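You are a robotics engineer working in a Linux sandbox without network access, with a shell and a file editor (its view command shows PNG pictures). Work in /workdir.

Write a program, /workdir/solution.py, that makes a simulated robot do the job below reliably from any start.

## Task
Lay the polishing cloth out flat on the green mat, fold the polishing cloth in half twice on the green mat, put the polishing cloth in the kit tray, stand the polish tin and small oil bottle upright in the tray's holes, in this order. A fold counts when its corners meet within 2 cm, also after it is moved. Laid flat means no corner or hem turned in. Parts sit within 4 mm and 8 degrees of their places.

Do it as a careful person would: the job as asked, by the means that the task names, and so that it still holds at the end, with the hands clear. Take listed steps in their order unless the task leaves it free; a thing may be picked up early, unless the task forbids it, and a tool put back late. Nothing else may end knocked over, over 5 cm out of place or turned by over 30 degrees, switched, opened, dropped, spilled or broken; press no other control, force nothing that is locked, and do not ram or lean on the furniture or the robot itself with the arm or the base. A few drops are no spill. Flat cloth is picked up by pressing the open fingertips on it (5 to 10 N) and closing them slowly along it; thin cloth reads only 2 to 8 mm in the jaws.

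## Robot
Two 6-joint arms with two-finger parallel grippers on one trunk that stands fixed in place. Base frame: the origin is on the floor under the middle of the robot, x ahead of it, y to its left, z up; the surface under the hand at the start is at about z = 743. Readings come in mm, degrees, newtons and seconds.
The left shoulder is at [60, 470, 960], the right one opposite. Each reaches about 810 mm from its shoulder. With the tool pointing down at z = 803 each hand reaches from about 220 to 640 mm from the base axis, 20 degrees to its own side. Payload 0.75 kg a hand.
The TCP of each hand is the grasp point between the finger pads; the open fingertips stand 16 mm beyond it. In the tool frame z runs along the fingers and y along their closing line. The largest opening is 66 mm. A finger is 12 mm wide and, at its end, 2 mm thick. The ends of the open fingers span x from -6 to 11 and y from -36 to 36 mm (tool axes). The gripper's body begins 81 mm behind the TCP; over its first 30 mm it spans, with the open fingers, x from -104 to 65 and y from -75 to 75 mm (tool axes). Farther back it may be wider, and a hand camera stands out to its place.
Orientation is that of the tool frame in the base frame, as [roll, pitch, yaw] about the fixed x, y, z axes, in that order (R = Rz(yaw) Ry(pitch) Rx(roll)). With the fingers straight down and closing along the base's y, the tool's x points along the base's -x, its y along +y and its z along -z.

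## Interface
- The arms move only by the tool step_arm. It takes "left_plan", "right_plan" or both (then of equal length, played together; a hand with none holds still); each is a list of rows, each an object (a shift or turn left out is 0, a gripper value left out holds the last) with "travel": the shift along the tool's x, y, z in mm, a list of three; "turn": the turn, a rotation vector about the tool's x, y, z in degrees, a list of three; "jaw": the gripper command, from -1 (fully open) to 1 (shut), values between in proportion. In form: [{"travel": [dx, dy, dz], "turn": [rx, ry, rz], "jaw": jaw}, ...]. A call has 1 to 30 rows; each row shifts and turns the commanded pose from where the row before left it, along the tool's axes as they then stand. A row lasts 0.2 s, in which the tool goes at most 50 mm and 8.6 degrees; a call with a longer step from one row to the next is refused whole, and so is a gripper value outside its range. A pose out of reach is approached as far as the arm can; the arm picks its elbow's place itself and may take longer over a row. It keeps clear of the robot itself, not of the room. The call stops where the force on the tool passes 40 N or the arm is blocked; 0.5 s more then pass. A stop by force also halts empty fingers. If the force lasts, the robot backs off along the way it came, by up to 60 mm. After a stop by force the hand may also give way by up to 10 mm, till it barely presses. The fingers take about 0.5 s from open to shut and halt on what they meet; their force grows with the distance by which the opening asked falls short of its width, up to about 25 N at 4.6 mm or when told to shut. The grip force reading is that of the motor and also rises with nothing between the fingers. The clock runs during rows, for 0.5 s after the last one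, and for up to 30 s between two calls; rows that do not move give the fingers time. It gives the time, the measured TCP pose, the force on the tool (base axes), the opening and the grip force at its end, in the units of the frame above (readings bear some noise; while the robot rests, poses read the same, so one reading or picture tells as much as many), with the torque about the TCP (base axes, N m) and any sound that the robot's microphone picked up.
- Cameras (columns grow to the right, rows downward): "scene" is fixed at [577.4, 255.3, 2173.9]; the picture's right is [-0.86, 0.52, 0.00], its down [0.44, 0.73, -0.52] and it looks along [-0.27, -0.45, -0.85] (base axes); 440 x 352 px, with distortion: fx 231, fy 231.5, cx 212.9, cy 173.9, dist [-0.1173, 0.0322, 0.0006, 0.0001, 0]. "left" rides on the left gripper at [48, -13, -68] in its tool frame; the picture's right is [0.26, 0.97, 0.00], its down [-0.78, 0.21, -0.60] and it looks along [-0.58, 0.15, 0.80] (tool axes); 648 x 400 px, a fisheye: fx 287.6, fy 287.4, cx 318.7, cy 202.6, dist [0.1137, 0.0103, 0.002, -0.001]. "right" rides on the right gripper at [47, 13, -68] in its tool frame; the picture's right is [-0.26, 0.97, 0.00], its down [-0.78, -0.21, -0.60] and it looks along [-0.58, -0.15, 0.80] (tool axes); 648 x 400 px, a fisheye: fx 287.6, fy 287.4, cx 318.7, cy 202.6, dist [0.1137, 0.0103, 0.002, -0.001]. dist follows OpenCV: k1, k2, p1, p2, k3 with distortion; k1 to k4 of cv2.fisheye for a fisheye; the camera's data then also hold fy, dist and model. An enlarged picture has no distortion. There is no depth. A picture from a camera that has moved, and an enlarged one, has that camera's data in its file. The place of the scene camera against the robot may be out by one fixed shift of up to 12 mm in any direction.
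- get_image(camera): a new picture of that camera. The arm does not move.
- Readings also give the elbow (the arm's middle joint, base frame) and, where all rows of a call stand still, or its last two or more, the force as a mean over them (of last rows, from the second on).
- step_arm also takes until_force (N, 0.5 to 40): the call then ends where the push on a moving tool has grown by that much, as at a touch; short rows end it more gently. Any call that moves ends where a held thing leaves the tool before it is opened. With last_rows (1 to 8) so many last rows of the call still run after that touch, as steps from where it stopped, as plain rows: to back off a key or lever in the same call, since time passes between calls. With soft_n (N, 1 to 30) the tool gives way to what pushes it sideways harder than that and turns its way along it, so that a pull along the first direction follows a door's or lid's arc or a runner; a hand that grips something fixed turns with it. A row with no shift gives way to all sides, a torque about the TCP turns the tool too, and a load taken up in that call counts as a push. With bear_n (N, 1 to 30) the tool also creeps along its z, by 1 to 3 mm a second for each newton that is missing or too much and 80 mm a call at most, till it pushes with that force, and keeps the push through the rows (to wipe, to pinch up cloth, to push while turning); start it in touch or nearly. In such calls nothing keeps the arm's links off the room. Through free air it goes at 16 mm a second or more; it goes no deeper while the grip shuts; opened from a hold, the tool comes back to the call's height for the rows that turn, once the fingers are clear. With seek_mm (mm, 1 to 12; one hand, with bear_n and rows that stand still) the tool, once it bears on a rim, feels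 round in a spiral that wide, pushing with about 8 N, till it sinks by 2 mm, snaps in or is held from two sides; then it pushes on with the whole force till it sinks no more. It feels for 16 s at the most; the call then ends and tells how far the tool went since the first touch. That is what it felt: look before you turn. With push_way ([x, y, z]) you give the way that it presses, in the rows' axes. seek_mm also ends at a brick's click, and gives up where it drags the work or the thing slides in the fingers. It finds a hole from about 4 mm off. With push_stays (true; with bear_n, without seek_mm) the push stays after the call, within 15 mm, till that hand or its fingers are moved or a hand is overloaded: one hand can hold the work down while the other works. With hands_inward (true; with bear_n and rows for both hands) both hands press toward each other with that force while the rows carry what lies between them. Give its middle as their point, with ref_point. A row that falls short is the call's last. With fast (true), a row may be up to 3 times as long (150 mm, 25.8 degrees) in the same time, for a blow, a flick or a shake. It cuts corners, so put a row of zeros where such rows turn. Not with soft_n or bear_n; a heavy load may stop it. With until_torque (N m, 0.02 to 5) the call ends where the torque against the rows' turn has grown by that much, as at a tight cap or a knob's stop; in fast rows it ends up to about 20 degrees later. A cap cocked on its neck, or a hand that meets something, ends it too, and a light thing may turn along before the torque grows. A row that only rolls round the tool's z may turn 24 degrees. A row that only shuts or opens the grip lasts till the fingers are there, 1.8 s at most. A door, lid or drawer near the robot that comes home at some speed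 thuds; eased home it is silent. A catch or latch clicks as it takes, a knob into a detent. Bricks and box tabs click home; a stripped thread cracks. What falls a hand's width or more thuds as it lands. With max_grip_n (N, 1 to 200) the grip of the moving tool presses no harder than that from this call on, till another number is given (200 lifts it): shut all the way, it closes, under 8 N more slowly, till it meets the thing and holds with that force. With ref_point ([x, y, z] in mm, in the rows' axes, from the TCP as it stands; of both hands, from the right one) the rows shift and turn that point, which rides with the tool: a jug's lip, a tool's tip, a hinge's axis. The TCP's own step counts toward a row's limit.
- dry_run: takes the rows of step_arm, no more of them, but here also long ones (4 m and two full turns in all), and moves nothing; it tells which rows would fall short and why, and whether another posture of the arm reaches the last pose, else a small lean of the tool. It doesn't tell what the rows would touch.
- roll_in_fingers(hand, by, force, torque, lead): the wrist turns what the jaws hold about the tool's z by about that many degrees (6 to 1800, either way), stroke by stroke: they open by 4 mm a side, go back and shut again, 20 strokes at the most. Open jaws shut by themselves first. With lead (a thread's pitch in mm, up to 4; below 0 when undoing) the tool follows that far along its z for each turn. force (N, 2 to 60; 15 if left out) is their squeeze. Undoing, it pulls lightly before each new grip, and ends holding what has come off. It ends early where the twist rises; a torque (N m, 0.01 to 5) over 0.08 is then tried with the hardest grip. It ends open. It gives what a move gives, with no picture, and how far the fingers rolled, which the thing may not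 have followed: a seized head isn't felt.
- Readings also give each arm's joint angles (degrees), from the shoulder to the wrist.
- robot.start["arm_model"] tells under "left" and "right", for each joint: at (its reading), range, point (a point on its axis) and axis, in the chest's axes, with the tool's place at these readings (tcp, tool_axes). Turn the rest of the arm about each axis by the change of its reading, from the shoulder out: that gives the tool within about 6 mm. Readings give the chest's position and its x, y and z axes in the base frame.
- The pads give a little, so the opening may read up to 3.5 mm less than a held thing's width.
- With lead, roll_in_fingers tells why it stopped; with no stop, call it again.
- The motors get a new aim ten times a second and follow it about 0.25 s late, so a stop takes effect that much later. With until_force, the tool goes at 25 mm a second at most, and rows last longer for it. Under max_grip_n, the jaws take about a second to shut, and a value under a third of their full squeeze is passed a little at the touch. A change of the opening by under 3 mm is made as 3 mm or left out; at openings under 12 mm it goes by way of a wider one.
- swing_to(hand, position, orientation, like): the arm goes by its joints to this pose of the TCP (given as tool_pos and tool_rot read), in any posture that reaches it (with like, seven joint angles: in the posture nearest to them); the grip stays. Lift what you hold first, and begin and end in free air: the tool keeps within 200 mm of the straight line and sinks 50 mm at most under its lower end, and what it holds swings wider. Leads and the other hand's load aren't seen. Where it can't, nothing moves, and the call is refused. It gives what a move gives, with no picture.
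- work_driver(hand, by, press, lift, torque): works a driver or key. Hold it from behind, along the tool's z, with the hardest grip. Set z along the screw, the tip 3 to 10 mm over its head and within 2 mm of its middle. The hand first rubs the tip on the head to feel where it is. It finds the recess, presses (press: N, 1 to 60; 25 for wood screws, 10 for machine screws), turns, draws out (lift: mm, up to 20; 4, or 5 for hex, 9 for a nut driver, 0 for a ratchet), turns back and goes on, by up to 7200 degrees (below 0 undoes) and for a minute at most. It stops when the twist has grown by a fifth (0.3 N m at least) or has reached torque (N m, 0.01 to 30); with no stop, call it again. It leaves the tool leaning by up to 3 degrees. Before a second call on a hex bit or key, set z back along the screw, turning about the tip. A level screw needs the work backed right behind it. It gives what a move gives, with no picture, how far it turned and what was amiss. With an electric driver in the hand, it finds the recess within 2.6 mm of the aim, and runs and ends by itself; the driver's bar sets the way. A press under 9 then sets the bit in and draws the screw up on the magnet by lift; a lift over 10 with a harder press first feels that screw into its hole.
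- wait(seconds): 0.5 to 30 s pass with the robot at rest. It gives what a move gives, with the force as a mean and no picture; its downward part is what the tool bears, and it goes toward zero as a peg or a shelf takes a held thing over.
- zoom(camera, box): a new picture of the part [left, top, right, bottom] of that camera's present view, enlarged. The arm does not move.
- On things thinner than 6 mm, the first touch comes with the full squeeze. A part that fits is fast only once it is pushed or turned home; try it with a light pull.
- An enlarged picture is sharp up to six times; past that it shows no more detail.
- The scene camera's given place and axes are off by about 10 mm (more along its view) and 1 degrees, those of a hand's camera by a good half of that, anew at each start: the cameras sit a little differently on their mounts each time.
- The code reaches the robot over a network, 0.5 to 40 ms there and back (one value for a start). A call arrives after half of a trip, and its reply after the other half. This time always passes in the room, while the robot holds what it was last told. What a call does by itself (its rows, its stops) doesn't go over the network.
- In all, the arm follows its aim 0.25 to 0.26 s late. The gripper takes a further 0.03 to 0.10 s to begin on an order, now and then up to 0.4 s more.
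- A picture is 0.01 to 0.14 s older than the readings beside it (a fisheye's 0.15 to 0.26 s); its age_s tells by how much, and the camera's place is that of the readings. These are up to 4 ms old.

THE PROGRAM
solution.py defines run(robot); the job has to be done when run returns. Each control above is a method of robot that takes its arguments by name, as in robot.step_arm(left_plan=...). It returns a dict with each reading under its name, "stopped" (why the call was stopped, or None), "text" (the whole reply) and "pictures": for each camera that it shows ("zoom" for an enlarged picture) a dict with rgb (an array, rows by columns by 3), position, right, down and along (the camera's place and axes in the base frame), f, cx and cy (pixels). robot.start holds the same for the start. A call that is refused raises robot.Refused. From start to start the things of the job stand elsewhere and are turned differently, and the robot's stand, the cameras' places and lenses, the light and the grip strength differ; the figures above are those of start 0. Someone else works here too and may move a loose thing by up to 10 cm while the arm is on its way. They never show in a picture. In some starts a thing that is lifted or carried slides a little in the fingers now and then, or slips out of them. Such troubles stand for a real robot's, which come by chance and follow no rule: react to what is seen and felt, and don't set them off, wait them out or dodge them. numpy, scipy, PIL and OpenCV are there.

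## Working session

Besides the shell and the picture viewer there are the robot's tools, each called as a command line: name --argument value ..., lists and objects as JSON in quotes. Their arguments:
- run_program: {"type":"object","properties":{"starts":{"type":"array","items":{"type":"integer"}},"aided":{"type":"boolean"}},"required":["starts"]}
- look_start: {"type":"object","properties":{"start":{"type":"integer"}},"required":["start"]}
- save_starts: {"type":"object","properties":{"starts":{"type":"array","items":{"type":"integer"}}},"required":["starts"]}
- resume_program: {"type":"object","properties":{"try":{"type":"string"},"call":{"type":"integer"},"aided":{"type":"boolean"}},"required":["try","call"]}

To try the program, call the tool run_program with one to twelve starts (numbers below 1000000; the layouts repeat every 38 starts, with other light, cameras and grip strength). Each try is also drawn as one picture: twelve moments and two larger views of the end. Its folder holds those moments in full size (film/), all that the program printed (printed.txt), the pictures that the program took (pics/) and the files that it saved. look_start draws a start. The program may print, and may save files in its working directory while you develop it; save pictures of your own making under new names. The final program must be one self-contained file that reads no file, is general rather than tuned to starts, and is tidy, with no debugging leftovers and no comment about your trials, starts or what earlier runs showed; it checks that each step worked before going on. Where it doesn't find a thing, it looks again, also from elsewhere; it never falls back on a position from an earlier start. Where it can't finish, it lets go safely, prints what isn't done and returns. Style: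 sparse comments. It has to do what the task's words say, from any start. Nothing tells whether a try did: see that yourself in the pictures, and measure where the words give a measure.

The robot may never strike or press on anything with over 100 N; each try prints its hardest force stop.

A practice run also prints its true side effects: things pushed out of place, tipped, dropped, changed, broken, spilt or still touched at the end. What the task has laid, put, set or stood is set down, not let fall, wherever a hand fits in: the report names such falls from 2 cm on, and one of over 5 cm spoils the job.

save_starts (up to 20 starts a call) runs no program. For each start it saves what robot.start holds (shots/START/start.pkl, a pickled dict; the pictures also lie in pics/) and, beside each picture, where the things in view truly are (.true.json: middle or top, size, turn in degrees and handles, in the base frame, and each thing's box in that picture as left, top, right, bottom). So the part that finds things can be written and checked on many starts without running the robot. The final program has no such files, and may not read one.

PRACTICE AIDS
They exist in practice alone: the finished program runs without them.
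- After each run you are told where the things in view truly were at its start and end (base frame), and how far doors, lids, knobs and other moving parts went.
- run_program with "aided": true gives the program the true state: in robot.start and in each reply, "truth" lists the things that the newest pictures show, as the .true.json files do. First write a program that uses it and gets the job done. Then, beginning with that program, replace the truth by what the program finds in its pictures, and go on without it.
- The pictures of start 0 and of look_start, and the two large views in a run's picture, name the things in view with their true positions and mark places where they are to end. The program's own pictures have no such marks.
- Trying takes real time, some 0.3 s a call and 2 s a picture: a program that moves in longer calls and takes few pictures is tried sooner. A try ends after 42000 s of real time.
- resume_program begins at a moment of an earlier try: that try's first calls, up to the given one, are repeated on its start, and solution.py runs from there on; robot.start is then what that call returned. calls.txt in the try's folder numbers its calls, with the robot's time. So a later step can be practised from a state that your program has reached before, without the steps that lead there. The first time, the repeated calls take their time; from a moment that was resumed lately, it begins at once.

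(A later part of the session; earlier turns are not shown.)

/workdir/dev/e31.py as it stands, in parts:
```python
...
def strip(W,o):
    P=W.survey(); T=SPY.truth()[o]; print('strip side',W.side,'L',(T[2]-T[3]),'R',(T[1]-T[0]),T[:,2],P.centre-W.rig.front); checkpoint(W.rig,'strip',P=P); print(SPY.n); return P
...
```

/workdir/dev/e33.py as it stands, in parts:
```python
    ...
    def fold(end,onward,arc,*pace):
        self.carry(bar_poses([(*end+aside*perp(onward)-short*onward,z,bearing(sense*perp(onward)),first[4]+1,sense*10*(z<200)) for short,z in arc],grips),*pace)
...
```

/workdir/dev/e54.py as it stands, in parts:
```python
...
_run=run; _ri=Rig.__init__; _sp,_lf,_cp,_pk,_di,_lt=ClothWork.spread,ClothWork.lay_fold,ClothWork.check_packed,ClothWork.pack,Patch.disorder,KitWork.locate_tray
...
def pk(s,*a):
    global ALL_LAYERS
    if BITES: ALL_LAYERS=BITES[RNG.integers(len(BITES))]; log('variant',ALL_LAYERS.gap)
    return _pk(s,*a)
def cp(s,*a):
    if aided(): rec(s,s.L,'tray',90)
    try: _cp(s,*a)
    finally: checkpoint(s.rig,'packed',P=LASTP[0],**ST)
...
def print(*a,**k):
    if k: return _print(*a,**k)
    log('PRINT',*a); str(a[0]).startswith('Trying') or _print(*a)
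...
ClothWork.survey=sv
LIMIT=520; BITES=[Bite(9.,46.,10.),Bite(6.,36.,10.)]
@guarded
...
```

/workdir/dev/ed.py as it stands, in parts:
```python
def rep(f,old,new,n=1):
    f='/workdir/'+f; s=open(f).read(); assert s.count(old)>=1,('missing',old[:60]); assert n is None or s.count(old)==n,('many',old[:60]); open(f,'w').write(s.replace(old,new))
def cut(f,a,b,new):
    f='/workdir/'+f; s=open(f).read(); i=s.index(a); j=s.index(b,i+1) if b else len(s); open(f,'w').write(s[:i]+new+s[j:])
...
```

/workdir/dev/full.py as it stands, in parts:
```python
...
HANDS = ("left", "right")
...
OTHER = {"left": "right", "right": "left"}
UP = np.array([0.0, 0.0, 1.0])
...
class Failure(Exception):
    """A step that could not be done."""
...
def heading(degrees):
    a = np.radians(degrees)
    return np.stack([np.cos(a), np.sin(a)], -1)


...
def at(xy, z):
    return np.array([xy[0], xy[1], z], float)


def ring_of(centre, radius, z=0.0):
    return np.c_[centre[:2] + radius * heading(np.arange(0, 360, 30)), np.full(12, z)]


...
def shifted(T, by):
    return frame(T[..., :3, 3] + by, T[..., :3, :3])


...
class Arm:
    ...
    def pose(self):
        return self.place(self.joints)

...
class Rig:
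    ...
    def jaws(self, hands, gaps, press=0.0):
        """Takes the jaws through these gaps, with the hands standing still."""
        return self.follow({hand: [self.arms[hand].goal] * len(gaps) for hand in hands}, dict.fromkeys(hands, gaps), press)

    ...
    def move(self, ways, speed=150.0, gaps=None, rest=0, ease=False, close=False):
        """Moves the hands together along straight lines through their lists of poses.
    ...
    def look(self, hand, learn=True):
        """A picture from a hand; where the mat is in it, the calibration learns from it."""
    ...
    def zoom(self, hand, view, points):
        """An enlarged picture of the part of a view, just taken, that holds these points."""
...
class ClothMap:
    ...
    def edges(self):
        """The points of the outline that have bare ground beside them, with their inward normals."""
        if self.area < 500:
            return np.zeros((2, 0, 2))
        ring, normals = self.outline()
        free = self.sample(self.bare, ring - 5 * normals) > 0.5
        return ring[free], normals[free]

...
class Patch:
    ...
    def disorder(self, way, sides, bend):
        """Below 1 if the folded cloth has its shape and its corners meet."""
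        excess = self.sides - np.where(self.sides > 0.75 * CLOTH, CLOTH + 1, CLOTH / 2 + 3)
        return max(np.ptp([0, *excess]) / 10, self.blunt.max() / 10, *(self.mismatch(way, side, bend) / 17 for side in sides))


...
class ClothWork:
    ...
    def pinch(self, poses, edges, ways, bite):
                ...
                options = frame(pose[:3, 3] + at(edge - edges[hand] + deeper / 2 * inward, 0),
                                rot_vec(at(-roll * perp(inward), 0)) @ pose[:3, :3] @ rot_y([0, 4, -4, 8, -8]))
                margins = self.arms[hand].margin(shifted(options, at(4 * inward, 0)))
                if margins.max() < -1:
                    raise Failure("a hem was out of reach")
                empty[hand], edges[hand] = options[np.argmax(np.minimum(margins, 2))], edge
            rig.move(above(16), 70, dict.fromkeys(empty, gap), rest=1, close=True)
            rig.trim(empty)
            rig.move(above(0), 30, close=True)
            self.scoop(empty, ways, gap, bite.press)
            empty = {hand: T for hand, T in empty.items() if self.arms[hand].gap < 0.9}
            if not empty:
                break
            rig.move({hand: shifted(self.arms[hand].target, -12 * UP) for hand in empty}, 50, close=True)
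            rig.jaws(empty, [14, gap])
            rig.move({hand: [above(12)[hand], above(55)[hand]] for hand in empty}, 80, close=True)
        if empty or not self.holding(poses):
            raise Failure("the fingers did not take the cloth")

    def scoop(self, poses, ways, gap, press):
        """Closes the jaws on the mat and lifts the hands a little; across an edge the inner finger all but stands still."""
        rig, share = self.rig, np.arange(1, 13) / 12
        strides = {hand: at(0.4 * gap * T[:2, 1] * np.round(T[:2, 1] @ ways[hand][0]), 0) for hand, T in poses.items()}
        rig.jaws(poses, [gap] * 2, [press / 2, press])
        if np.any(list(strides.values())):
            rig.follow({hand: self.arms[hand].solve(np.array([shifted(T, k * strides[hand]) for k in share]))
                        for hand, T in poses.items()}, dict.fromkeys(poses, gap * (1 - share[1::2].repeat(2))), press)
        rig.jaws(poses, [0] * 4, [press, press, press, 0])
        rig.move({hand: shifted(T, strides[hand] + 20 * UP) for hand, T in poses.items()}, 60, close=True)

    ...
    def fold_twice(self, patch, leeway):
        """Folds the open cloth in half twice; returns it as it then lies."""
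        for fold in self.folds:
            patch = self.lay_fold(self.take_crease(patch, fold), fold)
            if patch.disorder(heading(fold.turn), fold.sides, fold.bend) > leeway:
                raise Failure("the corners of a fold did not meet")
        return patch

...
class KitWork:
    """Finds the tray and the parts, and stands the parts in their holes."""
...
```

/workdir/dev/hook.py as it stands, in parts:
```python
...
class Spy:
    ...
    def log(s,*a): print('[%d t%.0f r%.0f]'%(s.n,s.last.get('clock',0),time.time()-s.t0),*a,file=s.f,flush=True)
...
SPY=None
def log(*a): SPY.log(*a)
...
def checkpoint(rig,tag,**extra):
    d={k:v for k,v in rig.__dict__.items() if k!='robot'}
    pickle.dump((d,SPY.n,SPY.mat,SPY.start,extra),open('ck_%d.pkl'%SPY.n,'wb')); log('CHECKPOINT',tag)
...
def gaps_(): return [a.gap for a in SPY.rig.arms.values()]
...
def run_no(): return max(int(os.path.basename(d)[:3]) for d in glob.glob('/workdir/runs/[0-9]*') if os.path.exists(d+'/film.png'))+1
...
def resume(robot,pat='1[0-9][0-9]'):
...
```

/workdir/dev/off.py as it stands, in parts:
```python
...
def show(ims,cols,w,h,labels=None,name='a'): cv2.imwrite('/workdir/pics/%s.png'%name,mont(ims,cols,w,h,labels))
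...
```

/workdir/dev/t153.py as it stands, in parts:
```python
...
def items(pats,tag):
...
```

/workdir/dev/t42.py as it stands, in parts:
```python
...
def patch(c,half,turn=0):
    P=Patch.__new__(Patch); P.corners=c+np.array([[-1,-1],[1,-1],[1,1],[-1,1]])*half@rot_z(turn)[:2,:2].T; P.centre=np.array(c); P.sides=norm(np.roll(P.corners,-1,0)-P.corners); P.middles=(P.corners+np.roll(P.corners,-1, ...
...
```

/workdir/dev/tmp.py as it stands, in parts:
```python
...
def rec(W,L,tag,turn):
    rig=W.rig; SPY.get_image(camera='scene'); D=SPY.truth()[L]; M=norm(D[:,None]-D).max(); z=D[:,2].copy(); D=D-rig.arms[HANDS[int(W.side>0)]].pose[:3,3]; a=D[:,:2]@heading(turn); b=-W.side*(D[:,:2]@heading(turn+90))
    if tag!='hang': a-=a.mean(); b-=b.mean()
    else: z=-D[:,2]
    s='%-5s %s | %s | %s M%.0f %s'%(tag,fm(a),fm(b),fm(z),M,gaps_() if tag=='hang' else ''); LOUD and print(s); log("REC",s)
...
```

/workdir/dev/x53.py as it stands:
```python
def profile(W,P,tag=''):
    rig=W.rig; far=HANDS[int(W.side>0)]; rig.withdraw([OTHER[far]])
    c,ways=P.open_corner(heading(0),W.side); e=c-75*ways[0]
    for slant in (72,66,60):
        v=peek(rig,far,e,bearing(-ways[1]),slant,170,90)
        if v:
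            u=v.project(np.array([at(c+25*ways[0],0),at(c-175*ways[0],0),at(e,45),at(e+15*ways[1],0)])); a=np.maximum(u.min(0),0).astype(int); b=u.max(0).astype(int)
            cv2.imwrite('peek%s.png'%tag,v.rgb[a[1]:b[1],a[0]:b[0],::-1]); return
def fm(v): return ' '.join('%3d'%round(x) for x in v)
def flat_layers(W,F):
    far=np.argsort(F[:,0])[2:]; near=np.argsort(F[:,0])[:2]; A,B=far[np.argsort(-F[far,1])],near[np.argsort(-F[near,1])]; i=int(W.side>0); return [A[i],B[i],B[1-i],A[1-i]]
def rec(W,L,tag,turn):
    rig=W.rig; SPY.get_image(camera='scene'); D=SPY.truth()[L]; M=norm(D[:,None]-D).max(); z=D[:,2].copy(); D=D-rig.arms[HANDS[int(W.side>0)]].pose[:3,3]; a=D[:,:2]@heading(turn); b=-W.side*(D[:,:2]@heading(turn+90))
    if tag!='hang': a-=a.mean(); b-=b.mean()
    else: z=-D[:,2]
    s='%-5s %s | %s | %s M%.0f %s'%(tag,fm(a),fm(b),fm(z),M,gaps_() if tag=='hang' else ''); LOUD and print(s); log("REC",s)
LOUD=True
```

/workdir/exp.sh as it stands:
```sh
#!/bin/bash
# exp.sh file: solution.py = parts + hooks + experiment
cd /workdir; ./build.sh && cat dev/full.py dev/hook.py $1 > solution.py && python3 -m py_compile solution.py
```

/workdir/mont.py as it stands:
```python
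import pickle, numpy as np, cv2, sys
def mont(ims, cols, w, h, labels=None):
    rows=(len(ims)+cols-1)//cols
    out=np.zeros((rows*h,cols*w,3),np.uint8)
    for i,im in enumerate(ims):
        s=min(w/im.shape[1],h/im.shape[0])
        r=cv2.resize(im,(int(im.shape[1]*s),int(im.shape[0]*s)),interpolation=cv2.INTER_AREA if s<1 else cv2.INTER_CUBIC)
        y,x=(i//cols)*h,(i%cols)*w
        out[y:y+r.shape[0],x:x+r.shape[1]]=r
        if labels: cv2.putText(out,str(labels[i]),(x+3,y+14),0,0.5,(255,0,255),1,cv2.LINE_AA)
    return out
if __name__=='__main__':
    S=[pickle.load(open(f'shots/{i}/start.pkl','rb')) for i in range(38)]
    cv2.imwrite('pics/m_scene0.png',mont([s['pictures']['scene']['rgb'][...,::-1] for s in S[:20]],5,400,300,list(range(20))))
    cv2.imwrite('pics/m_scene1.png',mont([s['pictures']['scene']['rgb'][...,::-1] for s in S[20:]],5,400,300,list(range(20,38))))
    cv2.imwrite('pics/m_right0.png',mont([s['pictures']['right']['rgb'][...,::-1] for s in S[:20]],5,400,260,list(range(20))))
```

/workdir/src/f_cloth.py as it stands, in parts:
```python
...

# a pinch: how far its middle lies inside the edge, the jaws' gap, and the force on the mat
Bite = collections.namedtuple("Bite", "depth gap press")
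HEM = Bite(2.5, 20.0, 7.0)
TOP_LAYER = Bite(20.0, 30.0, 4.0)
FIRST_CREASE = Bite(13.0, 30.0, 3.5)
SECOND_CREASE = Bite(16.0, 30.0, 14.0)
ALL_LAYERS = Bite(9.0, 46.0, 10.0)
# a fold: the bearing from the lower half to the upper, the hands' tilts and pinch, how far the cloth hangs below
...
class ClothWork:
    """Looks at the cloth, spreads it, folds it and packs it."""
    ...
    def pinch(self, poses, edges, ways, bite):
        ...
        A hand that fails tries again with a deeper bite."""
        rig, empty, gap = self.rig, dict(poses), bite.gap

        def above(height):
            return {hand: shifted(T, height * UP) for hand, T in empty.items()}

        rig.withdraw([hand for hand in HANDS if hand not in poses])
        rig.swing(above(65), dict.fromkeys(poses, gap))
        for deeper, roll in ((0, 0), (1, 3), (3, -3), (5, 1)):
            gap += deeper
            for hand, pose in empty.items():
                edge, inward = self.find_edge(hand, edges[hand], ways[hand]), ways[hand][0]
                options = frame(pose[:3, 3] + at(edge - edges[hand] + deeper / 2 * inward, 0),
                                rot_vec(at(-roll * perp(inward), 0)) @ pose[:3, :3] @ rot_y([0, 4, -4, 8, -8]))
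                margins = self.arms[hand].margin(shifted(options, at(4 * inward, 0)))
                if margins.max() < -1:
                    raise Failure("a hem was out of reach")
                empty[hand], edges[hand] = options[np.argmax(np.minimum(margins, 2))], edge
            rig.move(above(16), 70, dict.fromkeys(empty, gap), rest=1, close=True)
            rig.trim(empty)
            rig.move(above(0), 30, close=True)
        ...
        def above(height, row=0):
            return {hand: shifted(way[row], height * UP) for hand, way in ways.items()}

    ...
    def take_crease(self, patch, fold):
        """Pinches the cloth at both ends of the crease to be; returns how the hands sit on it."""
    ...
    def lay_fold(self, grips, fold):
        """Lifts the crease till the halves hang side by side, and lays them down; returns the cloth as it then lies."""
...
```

```bash
cd /workdir/dev && cat ed.py && cat > /tmp/p1.py <<'E'
from ed import *
f='../src/f_cloth.py'
rep(f,'''# a pinch: how far its middle lies inside the edge, the jaws' gap, and the force on the mat
Bite = collections.namedtuple("Bite", "depth gap press")
''','''# a pinch: how far its middle lies inside the edge, the jaws' gap, the force on the mat, how far the hand
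# rolls onto its outer finger, and the least opening that shows that all layers are between the shut jaws
Bite = collections.namedtuple("Bite", "depth gap press roll hold", defaults=(0.0, 0.9))
''')
rep(f,'SECOND_CREASE = Bite(16.0, 30.0, 14.0)','SECOND_CREASE = Bite(16.0, 30.0, 14.0, hold=2.6)')
rep(f,'ALL_LAYERS = Bite(9.0, 46.0, 10.0)','ALL_LAYERS = Bite(9.0, 46.0, 7.0, roll=10.0)')
rep(f,'for deeper, roll in ((0, 0), (1, 3), (3, -3), (5, 1)):','for deeper, roll in ((0, bite.roll), (1, 3), (3, -3), (5, 1)):')
rep(f,'at(edge - edges[hand] + deeper / 2 * inward, 0),','at(edge - edges[hand] + deeper / 2 * inward, gap / 2 * np.radians(roll)),')
E
python3 /tmp/p1.py 2>&1 | tail -3; grep -n "roll" ../src/f_cloth.py | head -20
```

```text
def rep(f,old,new,n=1):
    f='/workdir/'+f; s=open(f).read(); assert s.count(old)>=1,('missing',old[:60]); assert n is None or s.count(old)==n,('many',old[:60]); open(f,'w').write(s.replace(old,new))
def cut(f,a,b,new):
    f='/workdir/'+f; s=open(f).read(); i=s.index(a); j=s.index(b,i+1) if b else len(s); open(f,'w').write(s[:i]+new+s[j:])
def add(f,new): open('/workdir/'+f,'a').write(new)
  File "/tmp/p1.py", line 1, in <module>
    from ed import *
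ModuleNotFoundError: No module named 'ed'
75:        skew, roll, leeway = (30, 1.5, 45) if tilt is None else (0, 0, 15)
80:                      rot_vec(at(roll * heading(yaw), 0)) @ rot_z(yaws) @ rot_y(180 - tilts))
113:        for deeper, roll in ((0, 0), (1, 3), (3, -3), (5, 1)):
118:                                rot_vec(at(-roll * perp(inward), 0)) @ pose[:3, :3] @ rot_y([0, 4, -4, 8, -8]))
164:        ways, gaps, rolls = {}, np.r_[10:65:6, 64, 64, 64, 64], np.r_[8:3.2:10j, 3.2, 0.5, 0.5, 0.5]
167:            turns = rot_vec(np.outer(sense * rolls, at(perp(T[:2, 1]), 0))) @ T[:3, :3]
502:            corner = np.argmax(patch.hemmed + np.roll(patch.hemmed, 1))
```

```bash
cd /workdir/dev && sed -i "s#f='../src/f_cloth.py'#f='src/f_cloth.py'#" /tmp/p1.py && cat >> /tmp/p1.py <<'E'
rep(f,'''if self.arms[hand].gap < 0.9}
            if not empty:
                break
            rig.move({hand: shifted(self.arms[hand].target, -12 * UP) for hand in empty}, 50, close=True)
            rig.jaws(empty, [14, gap])
''','''if self.arms[hand].gap < bite.hold}
            if not empty:
                break
            if bite is SECOND_CREASE:
                # opening on the mat smooths out the pleat that holds too few layers
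                rig.move(above(0), 50, close=True)
                rig.jaws(empty, np.r_[0, 0, 14:gap + 20:6], 5)
                empty = {hand: shifted(T, at(4 * ways[hand][0], 0)) for hand, T in empty.items()}
            else:
                rig.move({hand: shifted(self.arms[hand].target, -12 * UP) for hand in empty}, 50, close=True)
                rig.jaws(empty, [14, gap])
''')
rep(f,'"lengthwise tilts bite hang centre turn sides bend")','"lengthwise tilts bite hang centre turn sides bend pitch")')
rep(f,'strip, 0, (1, -1), 4),','strip, 0, (1, -1), 4, -35),')
rep(f,'(self.side,), 14))','(self.side,), 14, -35))')
rep(f,'first[4] + 1, self.PITCH) for short','first[4] + 1, fold.pitch) for short')
E
cp /tmp/p1.py p1.py && python3 p1.py && cat > e56.py <<'E'
PLAN={}
@guarded
def run(robot):
    global SNAP
    SNAP=False; V=PLAN.get(run_no(),-35); print(V)
    rig=resume(robot); W=ClothWork(rig); W.L=SPY.extra['L']; P=SPY.extra['P']; f=W.folds[1]._replace(pitch=V)
    _s=W.scoop
    def s(*a): _s(*a); print('scoop',gaps_())
    W.scoop=s
    P=W.lay_fold(W.take_crease(P,f),f); rec(W,W.L,'end',f.turn); print('%.2f'%P.disorder(heading(f.turn),f.sides,f.bend))
    checkpoint(rig,'packet',P=P,L=W.L,tray=SPY.extra['tray'])
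E
cd .. && cat dev/x53.py dev/e56.py > dev/tmp.py; ./exp.sh dev/tmp.py
```

```text
(no output)
```

resume_program --try "158_start103" --call 176 --aided true

```text
start 103: the program ran to its end; ended at 393 s after 73 calls; force stops 0; side effects: none; picture: runs/161_start103/film.png
truly, at the start (base frame, mm): polishing cloth middle [451.0, 43.0, 757.0], its own corners [[383.0, 105.0, 744.0], [469.0, 57.0, 744.0], [587.0, 0.0, 744.0], [366.0, -7.0, 744.0]], 29% lying open; green mat top [443.0, 31.0, 743.0], turned -90.0 degrees; kit tray top [364.0, -354.0, 745.0], turned -90.0 degrees; polish tin middle [301.0, 299.0, 754.0], turned -111.0 degrees; small oil bottle middle [554.0, 341.0, 777.0], turned 137.0 degrees; four-slot shelf middle [433.0, 730.0, 746.0], turned -90.0 degrees; three-slot shelf middle [523.0, 730.0, 746.0], turned -90.0 degrees; kit tray middle [403.0, -354.0, 755.0], turned -90.0 degrees; sample fob middle [604.0, 716.0, 760.0], turned -90.0 degrees; sample fob middle [604.0, 669.0, 760.0], turned -90.0 degrees; sample holder middle [628.0, 740.0, 748.0], turned -90.0 degrees; red sample disc middle [652.0, 739.0, 773.0], turned -90.0 degrees; yellow sample disc middle [652.0, 681.0, 773.0], turned -90.0 degrees
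truly, at the end (base frame, mm): polishing cloth middle [426.0, 32.0, 748.0], its own corners [[524.0, 67.0, 745.0], [526.0, 86.0, 745.0], [525.0, 95.0, 744.0], [528.0, 46.0, 744.0]], 27% lying open; green mat top [443.0, 31.0, 743.0], turned -90.0 degrees; kit tray top [364.0, -354.0, 745.0], turned -90.0 degrees; polish tin middle [301.0, 299.0, 754.0], turned -111.0 degrees; small oil bottle middle [554.0, 341.0, 777.0], turned 137.0 degrees; kit tray middle [403.0, -354.0, 755.0], turned -90.0 degrees
-35
scoop [1.9, 2.2]
scoop [2.3, 1.8]
scoop [2.0, 3.4]
scoop [3.2, 3.4]
end     1  12  -8  -4 |  -7 -25  20  12 |   2   1   1   2 M49 
4.21
```

```bash
cd /workdir/dev && cat off.py | head -40; ls ../runs/161*/v | grep png | tr '\n' ' '; grep -E "find_edge|STOP|hang" ../runs/161*/log.txt | cut -c1-200
```

```text
import sys,glob,pickle,os,time
sys.path.insert(0,'/workdir'); sys.path.insert(0,'/workdir/dev')
from full import *
from mont import mont
np.set_printoptions(precision=2,suppress=True,linewidth=190)
def load(f):
    f=f[:-4]; d=pickle.load(open(f+'.pkl','rb')); p=dict(d['p']); p['rgb']=cv2.imread(f+'.png')[...,::-1].copy()
    v=View(p,d['pose'],d['cast']); v.meta=d; v.name=f.split('/')[-3].replace('start','')+'/'+f.split('/')[-1]; return v
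def meta(f): return pickle.load(open(f[:-4]+'.pkl','rb'))
def files(pat,kind=None,fn=None):
    return [f for f in sorted(glob.glob('/workdir/runs/'+pat+'/v/*.pkl')) if (kind is None or meta(f)['kind']==kind) and (fn is None or fn in meta(f)['stack'])]
def truth(v,name='polishing cloth',key='own_corners'):
    for t in v.meta['truth'] or []:
        if t['name']==name and key in t:
            x=np.array(t[key]); return x-v.meta['mat'] if x.ndim and x.shape[-1]==3 else x
def line(im,v,a,b,col,n=60):
    for u in v.project(np.linspace(a,b,n)): cv2.circle(im,(int(u[0]),int(u[1])),1,col,-1)
def show(ims,cols,w,h,labels=None,name='a'): cv2.imwrite('/workdir/pics/%s.png'%name,mont(ims,cols,w,h,labels))
def sends(run):
    f=open('/workdir/runs/%s/send.pkl'%run,'rb'); o=[]
    while 1:
        try: o.append(pickle.load(f))
        except EOFError: return o
import types,full
_m=types.ModuleType('devmod'); sys.modules['devmod']=_m; _m.__dict__.update(full.__dict__)
def rig_of(run,k=-1):
    f=sorted(glob.glob('/workdir/runs/%s/ck_*.pkl'%run),key=lambda f:int(f.split('_')[-1][:-4]))[k]
    r=Rig.__new__(Rig); r.__dict__.update(pickle.load(open(f,'rb'))[0])
    for a in r.arms.values():
        if not hasattr(a,'low'): a.low=np.maximum(a.limits[:,0]+4,[-120,-30,32,-100,14,-168]); a.high=np.minimum(a.limits[:,1]-2,[120,70,165,100,124,168])
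    return r
def yt(T): return int(bearing(-T[:2,0])),int(np.degrees(np.arccos(-T[2,2])))
import json
def ideal(s):
    st=pickle.load(open('/workdir/shots/%d/start.pkl'%s,'rb')); rig=Rig(types.SimpleNamespace(start=st)); T={}
    for f in glob.glob('/workdir/shots/%d/pics/*.true.json'%s):
        for t in json.load(open(f))['things']: T.setdefault(t['name'],{}).update(t)
    if 'green mat' not in T: return None
    mat=np.array(T['green mat']['top']); rig.mat=mat
    for a in rig.arms.values(): a.base=frame(-mat); a.goal=a.solve(a.home)
0181_left.png 0182_right.png 0192_left.png 0193_right.png 0203_left.png 0204_right.png 0214_left.png 0241_left.png 0242_right.png 0245_left.png 0246_right.png 0247_left.png 0248_right.png [181 t290 r7] find_edge ('left', array([-0.9, -0. ]))
[182 t290 r8] find_edge ('right', array([0., 0.]))
[192 t307 r59] find_edge ('left', array([3.9, 0. ]))
[193 t307 r60] find_edge ('right', array([3.9, 0.1]))
[203 t325 r137] find_edge ('left', array([-4.8, -0. ]))
[204 t325 r138] find_edge ('right', array([0., 0.]))
[214 t343 r206] find_edge ('left', array([-5.4, -0. ]))
[223 t355 r251] STOP step_arm stopped in row 1 (left hand): the held thing left the tool; 
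[229 t363 r288] hang [[-5, 77, -130], [47, 83, -105], [40, 88, -110], [-13, 70, -140]] dz 2 [4.7, 4.6]
[230 t365 r297] STOP step_arm stopped in row 7 (left hand): the held thing left the tool; 
[235 t371 r323] hang [[-1, 70, -131], [39, 85, -106], [34, 86, -111], [-14, 58, -140]] dz 2 [4.6, 4.4]
```

```bash
cd /workdir/dev && python3 - <<'E'
from off import *
F=sorted(glob.glob('../runs/161*/v/*.png'))
ims=[cv2.imread(f) for f in F[:7]+F[-1:]]
show(ims,2,648,400,[f[-14:] for f in F[:7]+F[-1:]])
E
```

```text
(no output)
```

View /workdir/pics/a.png

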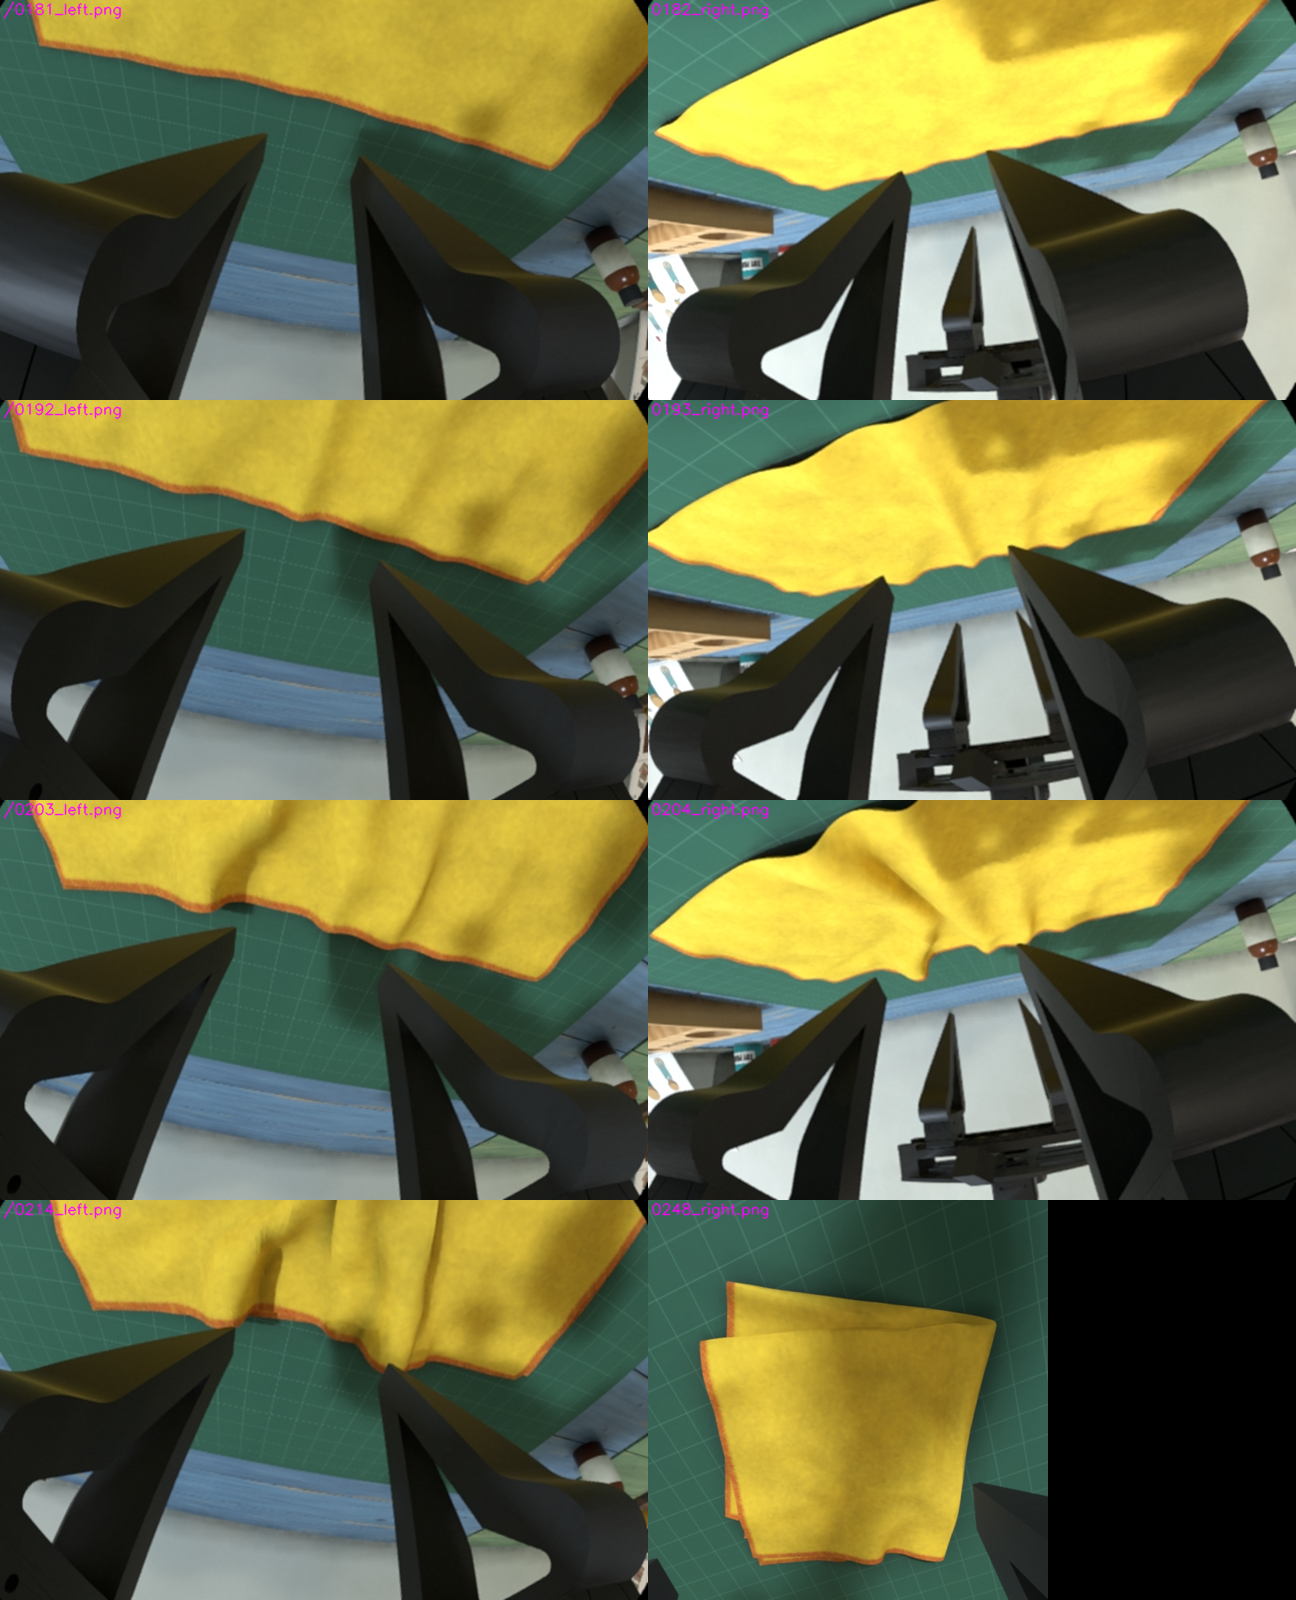

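```bash
cd /workdir/dev && cat > e57.py <<'E'
# depth gap press, closing rows, go on?
PLAN={162:((16,30,22),0,0),163:((16,30,14),8,0),164:((16,30,22),8,0),165:((16,30,7),0,0)}
@guarded
def run(robot):
    global SNAP,SECOND_CREASE
    SNAP=False; V=PLAN[run_no()]; print(V); SECOND_CREASE=Bite(*V[0])
    rig=resume(robot); W=ClothWork(rig); W.L=SPY.extra['L']; P=SPY.extra['P']; f=W.folds[1]._replace(pitch=V[2])
    def scoop(poses,ways,gap,press):
        rig.jaws(poses,[gap]*2,[press/2,press]); print('F',[a.force.round() for a in W.arms.values()],[(a.pose-a.target)[:3,3].round(1) for a in W.arms.values()])
        if V[1]: print(rig.jaws(poses,np.linspace(gap,12,V[1]//2+1)[1:].repeat(2),press),gaps_())
        print(rig.jaws(poses,[0]*4,[press,press,press,0]),gaps_(),[SPY.last[h+'_grip_force'] for h in HANDS],[(a.pose-a.target)[:3,3].round(1) for a in W.arms.values()])
        rig.move({h:shifted(T,20*UP) for h,T in poses.items()},60,close=True); print('scoop',gaps_())
    W.scoop=scoop
    if not V[2]:
        W.deepen=lambda:None; rec(W,W.L,'strip',90); W.take_crease(P,f); rec(W,W.L,'lift',90)
        for h in HANDS: rig.zoom(h,rig.look(h,False),ring_of(W.arms[h].pose[:3,3],45,15))
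        return
    P=W.lay_fold(W.take_crease(P,f),f); rec(W,W.L,'end',f.turn); print('%.2f'%P.disorder(heading(f.turn),f.sides,f.bend))
    checkpoint(rig,'packet',P=P,L=W.L,tray=SPY.extra['tray'])
E
cd .. && cat dev/x53.py dev/e57.py > dev/tmp.py; ./exp.sh dev/tmp.py
```

```text
(no output)
```

resume_program --try "158_start103" --call 176 --aided true

```text
start 103: the program ran to its end; ended at 299 s after 18 calls; force stops 0; side effects: care cloth is still touched; picture: runs/162_start103/film.png
truly, at the start (base frame, mm): polishing cloth middle [451.0, 43.0, 757.0], its own corners [[383.0, 105.0, 744.0], [469.0, 57.0, 744.0], [587.0, 0.0, 744.0], [366.0, -7.0, 744.0]], 29% lying open; green mat top [443.0, 31.0, 743.0], turned -90.0 degrees; kit tray top [364.0, -354.0, 745.0], turned -90.0 degrees; polish tin middle [301.0, 299.0, 754.0], turned -111.0 degrees; small oil bottle middle [554.0, 341.0, 777.0], turned 137.0 degrees; four-slot shelf middle [433.0, 730.0, 746.0], turned -90.0 degrees; three-slot shelf middle [523.0, 730.0, 746.0], turned -90.0 degrees; kit tray middle [403.0, -354.0, 755.0], turned -90.0 degrees; sample fob middle [604.0, 716.0, 760.0], turned -90.0 degrees; sample fob middle [604.0, 669.0, 760.0], turned -90.0 degrees; sample holder middle [628.0, 740.0, 748.0], turned -90.0 degrees; red sample disc middle [652.0, 739.0, 773.0], turned -90.0 degrees; yellow sample disc middle [652.0, 681.0, 773.0], turned -90.0 degrees
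truly, at the end (base frame, mm): polishing cloth middle [428.0, 37.0, 748.0], its own corners [[502.0, 187.0, 744.0], [505.0, -109.0, 746.0], [505.0, -119.0, 745.0], [488.0, 200.0, 746.0]], 47% lying open; green mat top [443.0, 31.0, 743.0], turned -90.0 degrees; kit tray top [364.0, -354.0, 745.0], turned -90.0 degrees; polish tin middle [301.0, 299.0, 754.0], turned -111.0 degrees; small oil bottle middle [554.0, 341.0, 777.0], turned 137.0 degrees; kit tray middle [403.0, -354.0, 755.0], turned -90.0 degrees
((16, 30, 22), 0, 0)
strip 164 164 -165 -162 |   2   2  -3  -2 |   2   1   1   3 M329 
F [array([-4.,  4., 29.]), array([-2., -6., 29.])] [array([2. , 2.5, 0.6]), array([1.4, 2.8, 3.6])]
 [1.7, 3.1] [33.5, 33.6] [array([ 0.3, -1.6,  1.4]), array([2.3, 4. , 3.9])]
scoop [1.7, 3.0]
lift  147 160 -159 -149 |  -2  12  -5  -5 |   1   3   2   3 M319
```

resume_program --try "158_start103" --call 176 --aided true

```text
start 103: the program ran to its end; ended at 318 s after 32 calls; force stops 0; side effects: care cloth is still touched; picture: runs/163_start103/film.png
truly, at the start (base frame, mm): polishing cloth middle [451.0, 43.0, 757.0], its own corners [[383.0, 105.0, 744.0], [469.0, 57.0, 744.0], [587.0, 0.0, 744.0], [366.0, -7.0, 744.0]], 29% lying open; green mat top [443.0, 31.0, 743.0], turned -90.0 degrees; kit tray top [364.0, -354.0, 745.0], turned -90.0 degrees; polish tin middle [301.0, 299.0, 754.0], turned -111.0 degrees; small oil bottle middle [554.0, 341.0, 777.0], turned 137.0 degrees; four-slot shelf middle [433.0, 730.0, 746.0], turned -90.0 degrees; three-slot shelf middle [523.0, 730.0, 746.0], turned -90.0 degrees; kit tray middle [403.0, -354.0, 755.0], turned -90.0 degrees; sample fob middle [604.0, 716.0, 760.0], turned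 -90.0 degrees; sample fob middle [604.0, 669.0, 760.0], turned -90.0 degrees; sample holder middle [628.0, 740.0, 748.0], turned -90.0 degrees; red sample disc middle [652.0, 739.0, 773.0], turned -90.0 degrees; yellow sample disc middle [652.0, 681.0, 773.0], turned -90.0 degrees
truly, at the end (base frame, mm): polishing cloth middle [430.0, 40.0, 749.0], its own corners [[510.0, 186.0, 744.0], [510.0, -103.0, 746.0], [512.0, -105.0, 744.0], [506.0, 190.0, 745.0]], 46% lying open; green mat top [443.0, 31.0, 743.0], turned -90.0 degrees; kit tray top [364.0, -354.0, 745.0], turned -90.0 degrees; polish tin middle [301.0, 299.0, 754.0], turned -111.0 degrees; small oil bottle middle [554.0, 341.0, 777.0], turned 137.0 degrees; kit tray middle [403.0, -354.0, 755.0], turned -90.0 degrees
((16, 30, 14), 8, 0)
strip 164 164 -165 -162 |   2   2  -3  -2 |   2   1   1   3 M329 
F [array([-7.,  8., 22.]), array([-2., -4., 20.])] [array([1.9, 2.7, 0.9]), array([1.3, 2.8, 3.4])]
stopped in row 6 (left hand): the held thing left the tool; the commanded pose is now the measured one [17.5, 16.6]
 [0.0, 2.2] [25.6, 21.3] [array([ 0.8, -0.9,  0.3]), array([0.1, 0.4, 0.1])]
scoop [0.0, 1.9]
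F [array([ 5., -7., 18.]), array([ 3.,  9., -4.])] [array([ 1.7, -2. , -0.2]), array([-1.1, -1.6, -0.6])]
 [12.1, 1.9]
 [3.5, 1.9] [32.9, 20.4] [array([0.4, 0. , 0.2]), array([-1.1, -1.6, -0.6])]
scoop [3.5, 1.9]
lift  144 148 -147 -145 |  -1   3  -3   0 |   1   2   1   3 M295
```

```bash
cd /workdir/dev && python3 - <<'E'
from off import *
F=sorted(glob.glob('../runs/162*/v/*.png'))[-4:]+sorted(glob.glob('../runs/163*/v/*.png'))[-4:]
F=[F[i] for i in (0,1,3,4,5,7)]
ims=[cv2.imread(f) for f in F]
show(ims,3,560,380,[f[-14:] for f in F])
E
```

```text
(no output)
```

View /workdir/pics/a.png

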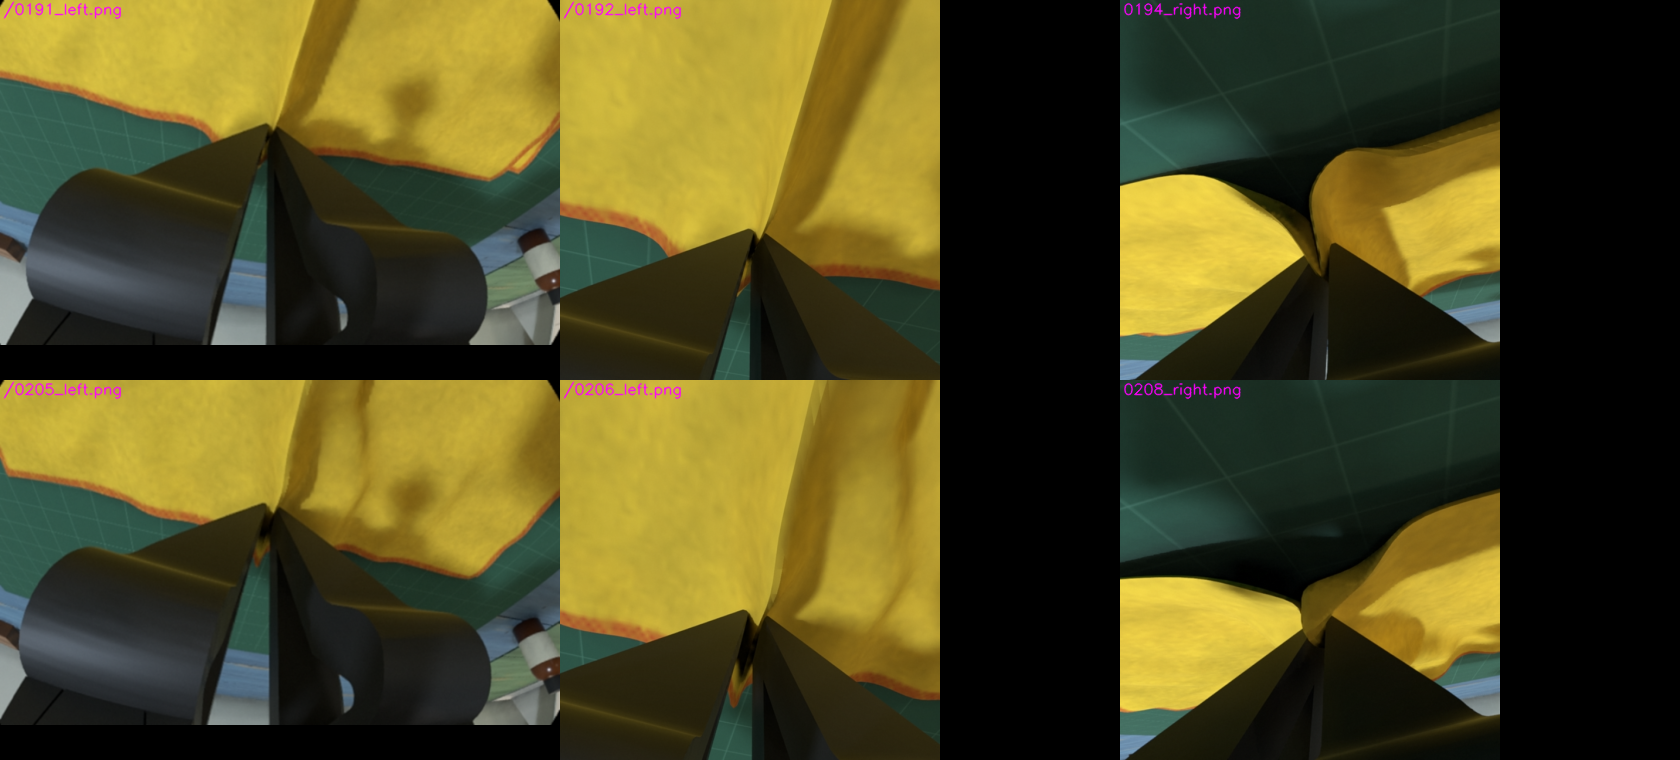

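```bash
cd /workdir/dev && cat > e58.py <<'E'
# bite, near lift, near pull, pitch to go on
PLAN={164:((16,30,14),20,0,0)}
@guarded
def run(robot):
    global SNAP,SECOND_CREASE
    SNAP=False; V=PLAN[run_no()]; print(V); SECOND_CREASE=Bite(*V[0])
    rig=resume(robot); W=ClothWork(rig); W.L=SPY.extra['L']; P=SPY.extra['P']; f=W.folds[1]._replace(pitch=V[3])
    far=HANDS[int(W.side>0)]; near=OTHER[far]; _s=W.scoop
    def scoop(poses,ways,gap,press):
        if len(poses)==1: return _s(poses,ways,gap,press)
        rig.move({far:shifted(poses[far],16*UP)},60,close=True)
        _s({near:poses[near]},ways,gap,press)
        if V[1]!=20 or V[2]: rig.move({near:shifted(poses[near],at(-V[2]*ways[near][0],V[1]))},50,close=True)
        rec(W,W.L,'near',90); rig.zoom(far,rig.look(far,False),ring_of(W.arms[far].pose[:3,3],60,0))
        rig.move({far:poses[far]},30,close=True); _s({far:poses[far]},ways,gap,press); print('scoop',gaps_())
        if V[1]!=20: rig.move({near:shifted(poses[near],at(-V[2]*ways[near][0],20))},50,close=True)
    W.scoop=scoop
    if not V[3]:
        W.deepen=lambda:None; W.take_crease(P,f); rec(W,W.L,'lift',90); return
    P=W.lay_fold(W.take_crease(P,f),f); rec(W,W.L,'end',f.turn); print('%.2f'%P.disorder(heading(f.turn),f.sides,f.bend))
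    checkpoint(rig,'packet',P=P,L=W.L,tray=SPY.extra['tray'])
E
cd .. && cat dev/x53.py dev/e58.py > dev/tmp.py; ./exp.sh dev/tmp.py
```

```text
(no output)
```

resume_program --try "158_start103" --call 176 --aided true

```text
start 103: the program ran to its end; ended at 312 s after 21 calls; force stops 0; side effects: care cloth is still touched; picture: runs/164_start103/film.png
truly, at the start (base frame, mm): polishing cloth middle [451.0, 43.0, 757.0], its own corners [[383.0, 105.0, 744.0], [469.0, 57.0, 744.0], [587.0, 0.0, 744.0], [366.0, -7.0, 744.0]], 29% lying open; green mat top [443.0, 31.0, 743.0], turned -90.0 degrees; kit tray top [364.0, -354.0, 745.0], turned -90.0 degrees; polish tin middle [301.0, 299.0, 754.0], turned -111.0 degrees; small oil bottle middle [554.0, 341.0, 777.0], turned 137.0 degrees; four-slot shelf middle [433.0, 730.0, 746.0], turned -90.0 degrees; three-slot shelf middle [523.0, 730.0, 746.0], turned -90.0 degrees; kit tray middle [403.0, -354.0, 755.0], turned -90.0 degrees; sample fob middle [604.0, 716.0, 760.0], turned -90.0 degrees; sample fob middle [604.0, 669.0, 760.0], turned -90.0 degrees; sample holder middle [628.0, 740.0, 748.0], turned -90.0 degrees; red sample disc middle [652.0, 739.0, 773.0], turned -90.0 degrees; yellow sample disc middle [652.0, 681.0, 773.0], turned -90.0 degrees
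truly, at the end (base frame, mm): polishing cloth middle [427.0, 40.0, 748.0], its own corners [[503.0, 191.0, 745.0], [504.0, -107.0, 746.0], [506.0, -112.0, 744.0], [504.0, 191.0, 744.0]], 46% lying open; green mat top [443.0, 31.0, 743.0], turned -90.0 degrees; kit tray top [364.0, -354.0, 745.0], turned -90.0 degrees; polish tin middle [301.0, 299.0, 754.0], turned -111.0 degrees; small oil bottle middle [554.0, 341.0, 777.0], turned 137.0 degrees; kit tray middle [403.0, -354.0, 755.0], turned -90.0 degrees
((16, 30, 14), 20, 0, 0)
near  162 161 -163 -160 |   0  -1   0   2 |   2   1   1   3 M325 
scoop [2.6, 2.2]
lift  150 150 -153 -148 |   1   0  -2   0 |   2   1   1   3 M303
```

```bash
cd /workdir/dev && cat > t160.py <<'E'
from off import *
F=[]
for a in sys.argv[1:]:
    r,n=a.split(':'); F+=sorted(glob.glob('../runs/%s*/v/*.png'%r))[-int(n):]
show([cv2.imread(f) for f in F],min(len(F),3),560,380,[f.split('/')[2][:3]+f[-14:] for f in F])
E
python3 t160.py 164:2
```

```text
(no output)
```

View /workdir/pics/a.png

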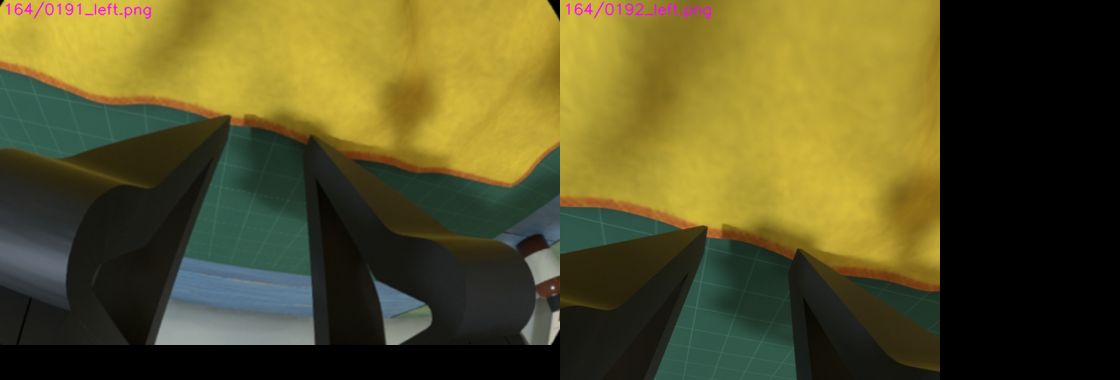

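```bash
cd /workdir/dev && cat > p1.py <<'E'
from ed import *
f='src/f_cloth.py'
rep(f,'''# a pinch: how far its middle lies inside the edge, the jaws' gap, the force on the mat, how far the hand
# rolls onto its outer finger, and the least opening that shows that all layers are between the shut jaws
Bite = collections.namedtuple("Bite", "depth gap press roll hold", defaults=(0.0, 0.9))
''','''# a pinch: how far its middle lies inside the edge, the jaws' gap, the force on the mat, the roll onto the outer finger
Bite = collections.namedtuple("Bite", "depth gap press roll", defaults=[0.0])
''')
rep(f,', hold=2.6)',')')
cut(f,'            rig.move(above(0), 30, close=True)\n            self.scoop','            rig.move({hand: [above(12)','''            # two layers follow the fingers only where a ridge from their crease has bent them both
            in_turn = [{hand: empty[hand]} for hand in HANDS[::-self.side] if hand in empty]
            for group in in_turn if bite is SECOND_CREASE else [empty]:
                self.scoop(group, ways, gap, bite.press)
            empty = {hand: T for hand, T in empty.items() if self.arms[hand].gap < 0.9}
            if not empty:
                break
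            rig.move({hand: shifted(self.arms[hand].target, -12 * UP) for hand in empty}, 50, close=True)
            rig.jaws(empty, [14, gap])
''')
rep(f,'''        rig.jaws(poses, [gap] * 2, [press / 2, press])
''','''        rig.move(poses, 30, close=True)
        rig.jaws(poses, [gap] * 2, [press / 2, press])
''')
rep(f,'''            if patch.disorder(heading(fold.turn), fold.sides, fold.bend) > leeway:
                raise Failure("the corners of a fold''','''            if patch.disorder(heading(fold.turn), fold.sides, fold.bend) > leeway * fold.leeway:
                raise Failure("the corners of a fold''')
rep(f,'sides bend pitch")','sides bend pitch leeway")')
rep(f,'4, -35),','4, -35, 1.4),')
rep(f,'14, -35))','14, -35, 1.1))')
E
python3 p1.py && cp e54.py e59.py && cat > p2.py <<'E'
from ed import *
f='dev/e59.py'
cut(f,'def pk(','def cp(','''def pk(s,*a): return _pk(s,*a)
''')
cut(f,'LIMIT=520',None,'''LIMIT=330; CYCLES=1
_ci=ClothWork.__init__
def ci(s,rig):
    _ci(s,rig); v=[-35,-20][RNG.integers(2)]; s.folds=(s.folds[0],s.folds[1]._replace(pitch=v,leeway=1.6)); log('variant',-v)
ClothWork.__init__=ci
ROUNDS=CYCLES
KitWork.stow=lambda *a:None
@guarded
def run(robot):
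    global SNAP,SPY,RNG
    SNAP=False; SPY=Spy(robot); RNG=np.random.default_rng(int(robot.start['left_tool_pos'][0]*10)); _run(SPY); log('END')
''')
rep('dev/t157.py',"*o[1:])","*[x for i,x in enumerate(o) if i>1 or x.strip()])")
E
python3 p2.py; cd .. && cat dev/x53.py dev/e59.py > dev/tmp.py; ./exp.sh dev/tmp.py; python3 -m pyflakes dev/full.py 2>&1 | head; sed -n '/def pinch(self/,/def rub/p' src/f_cloth.py | tail -32
```

```text
python3.13: No module named pyflakes
                margins = self.arms[hand].margin(shifted(options, at(4 * inward, 0)))
                if margins.max() < -1:
                    raise Failure("a hem was out of reach")
                empty[hand], edges[hand] = options[np.argmax(np.minimum(margins, 2))], edge
            rig.move(above(16), 70, dict.fromkeys(empty, gap), rest=1, close=True)
            rig.trim(empty)
            # two layers follow the fingers only where a ridge from their crease has bent them both
            in_turn = [{hand: empty[hand]} for hand in HANDS[::-self.side] if hand in empty]
            for group in in_turn if bite is SECOND_CREASE else [empty]:
                self.scoop(group, ways, gap, bite.press)
            empty = {hand: T for hand, T in empty.items() if self.arms[hand].gap < 0.9}
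            if not empty:
                break
            rig.move({hand: shifted(self.arms[hand].target, -12 * UP) for hand in empty}, 50, close=True)
            rig.jaws(empty, [14, gap])
            rig.move({hand: [above(12)[hand], above(55)[hand]] for hand in empty}, 80, close=True)
        if empty or not self.holding(poses):
            raise Failure("the fingers did not take the cloth")

    def scoop(self, poses, ways, gap, press):
        """Closes the jaws on the mat and lifts the hands a little; across an edge the inner finger all but stands still."""
        rig, share = self.rig, np.arange(1, 13) / 12
        strides = {hand: at(0.4 * gap * T[:2, 1] * np.round(T[:2, 1] @ ways[hand][0]), 0) for hand, T in poses.items()}
        rig.move(poses, 30, close=True)
        rig.jaws(poses, [gap] * 2, [press / 2, press])
        if np.any(list(strides.values())):
            rig.follow({hand: self.arms[hand].solve(np.array([shifted(T, k * strides[hand]) for k in share]))
                        for hand, T in poses.items()}, dict.fromkeys(poses, gap * (1 - share[1::2].repeat(2))), press)
        rig.jaws(poses, [0] * 4, [press, press, press, 0])
        rig.move({hand: shifted(T, strides[hand] + 20 * UP) for hand, T in poses.items()}, 60, close=True)

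    def rub(self, ways, gaps):
```

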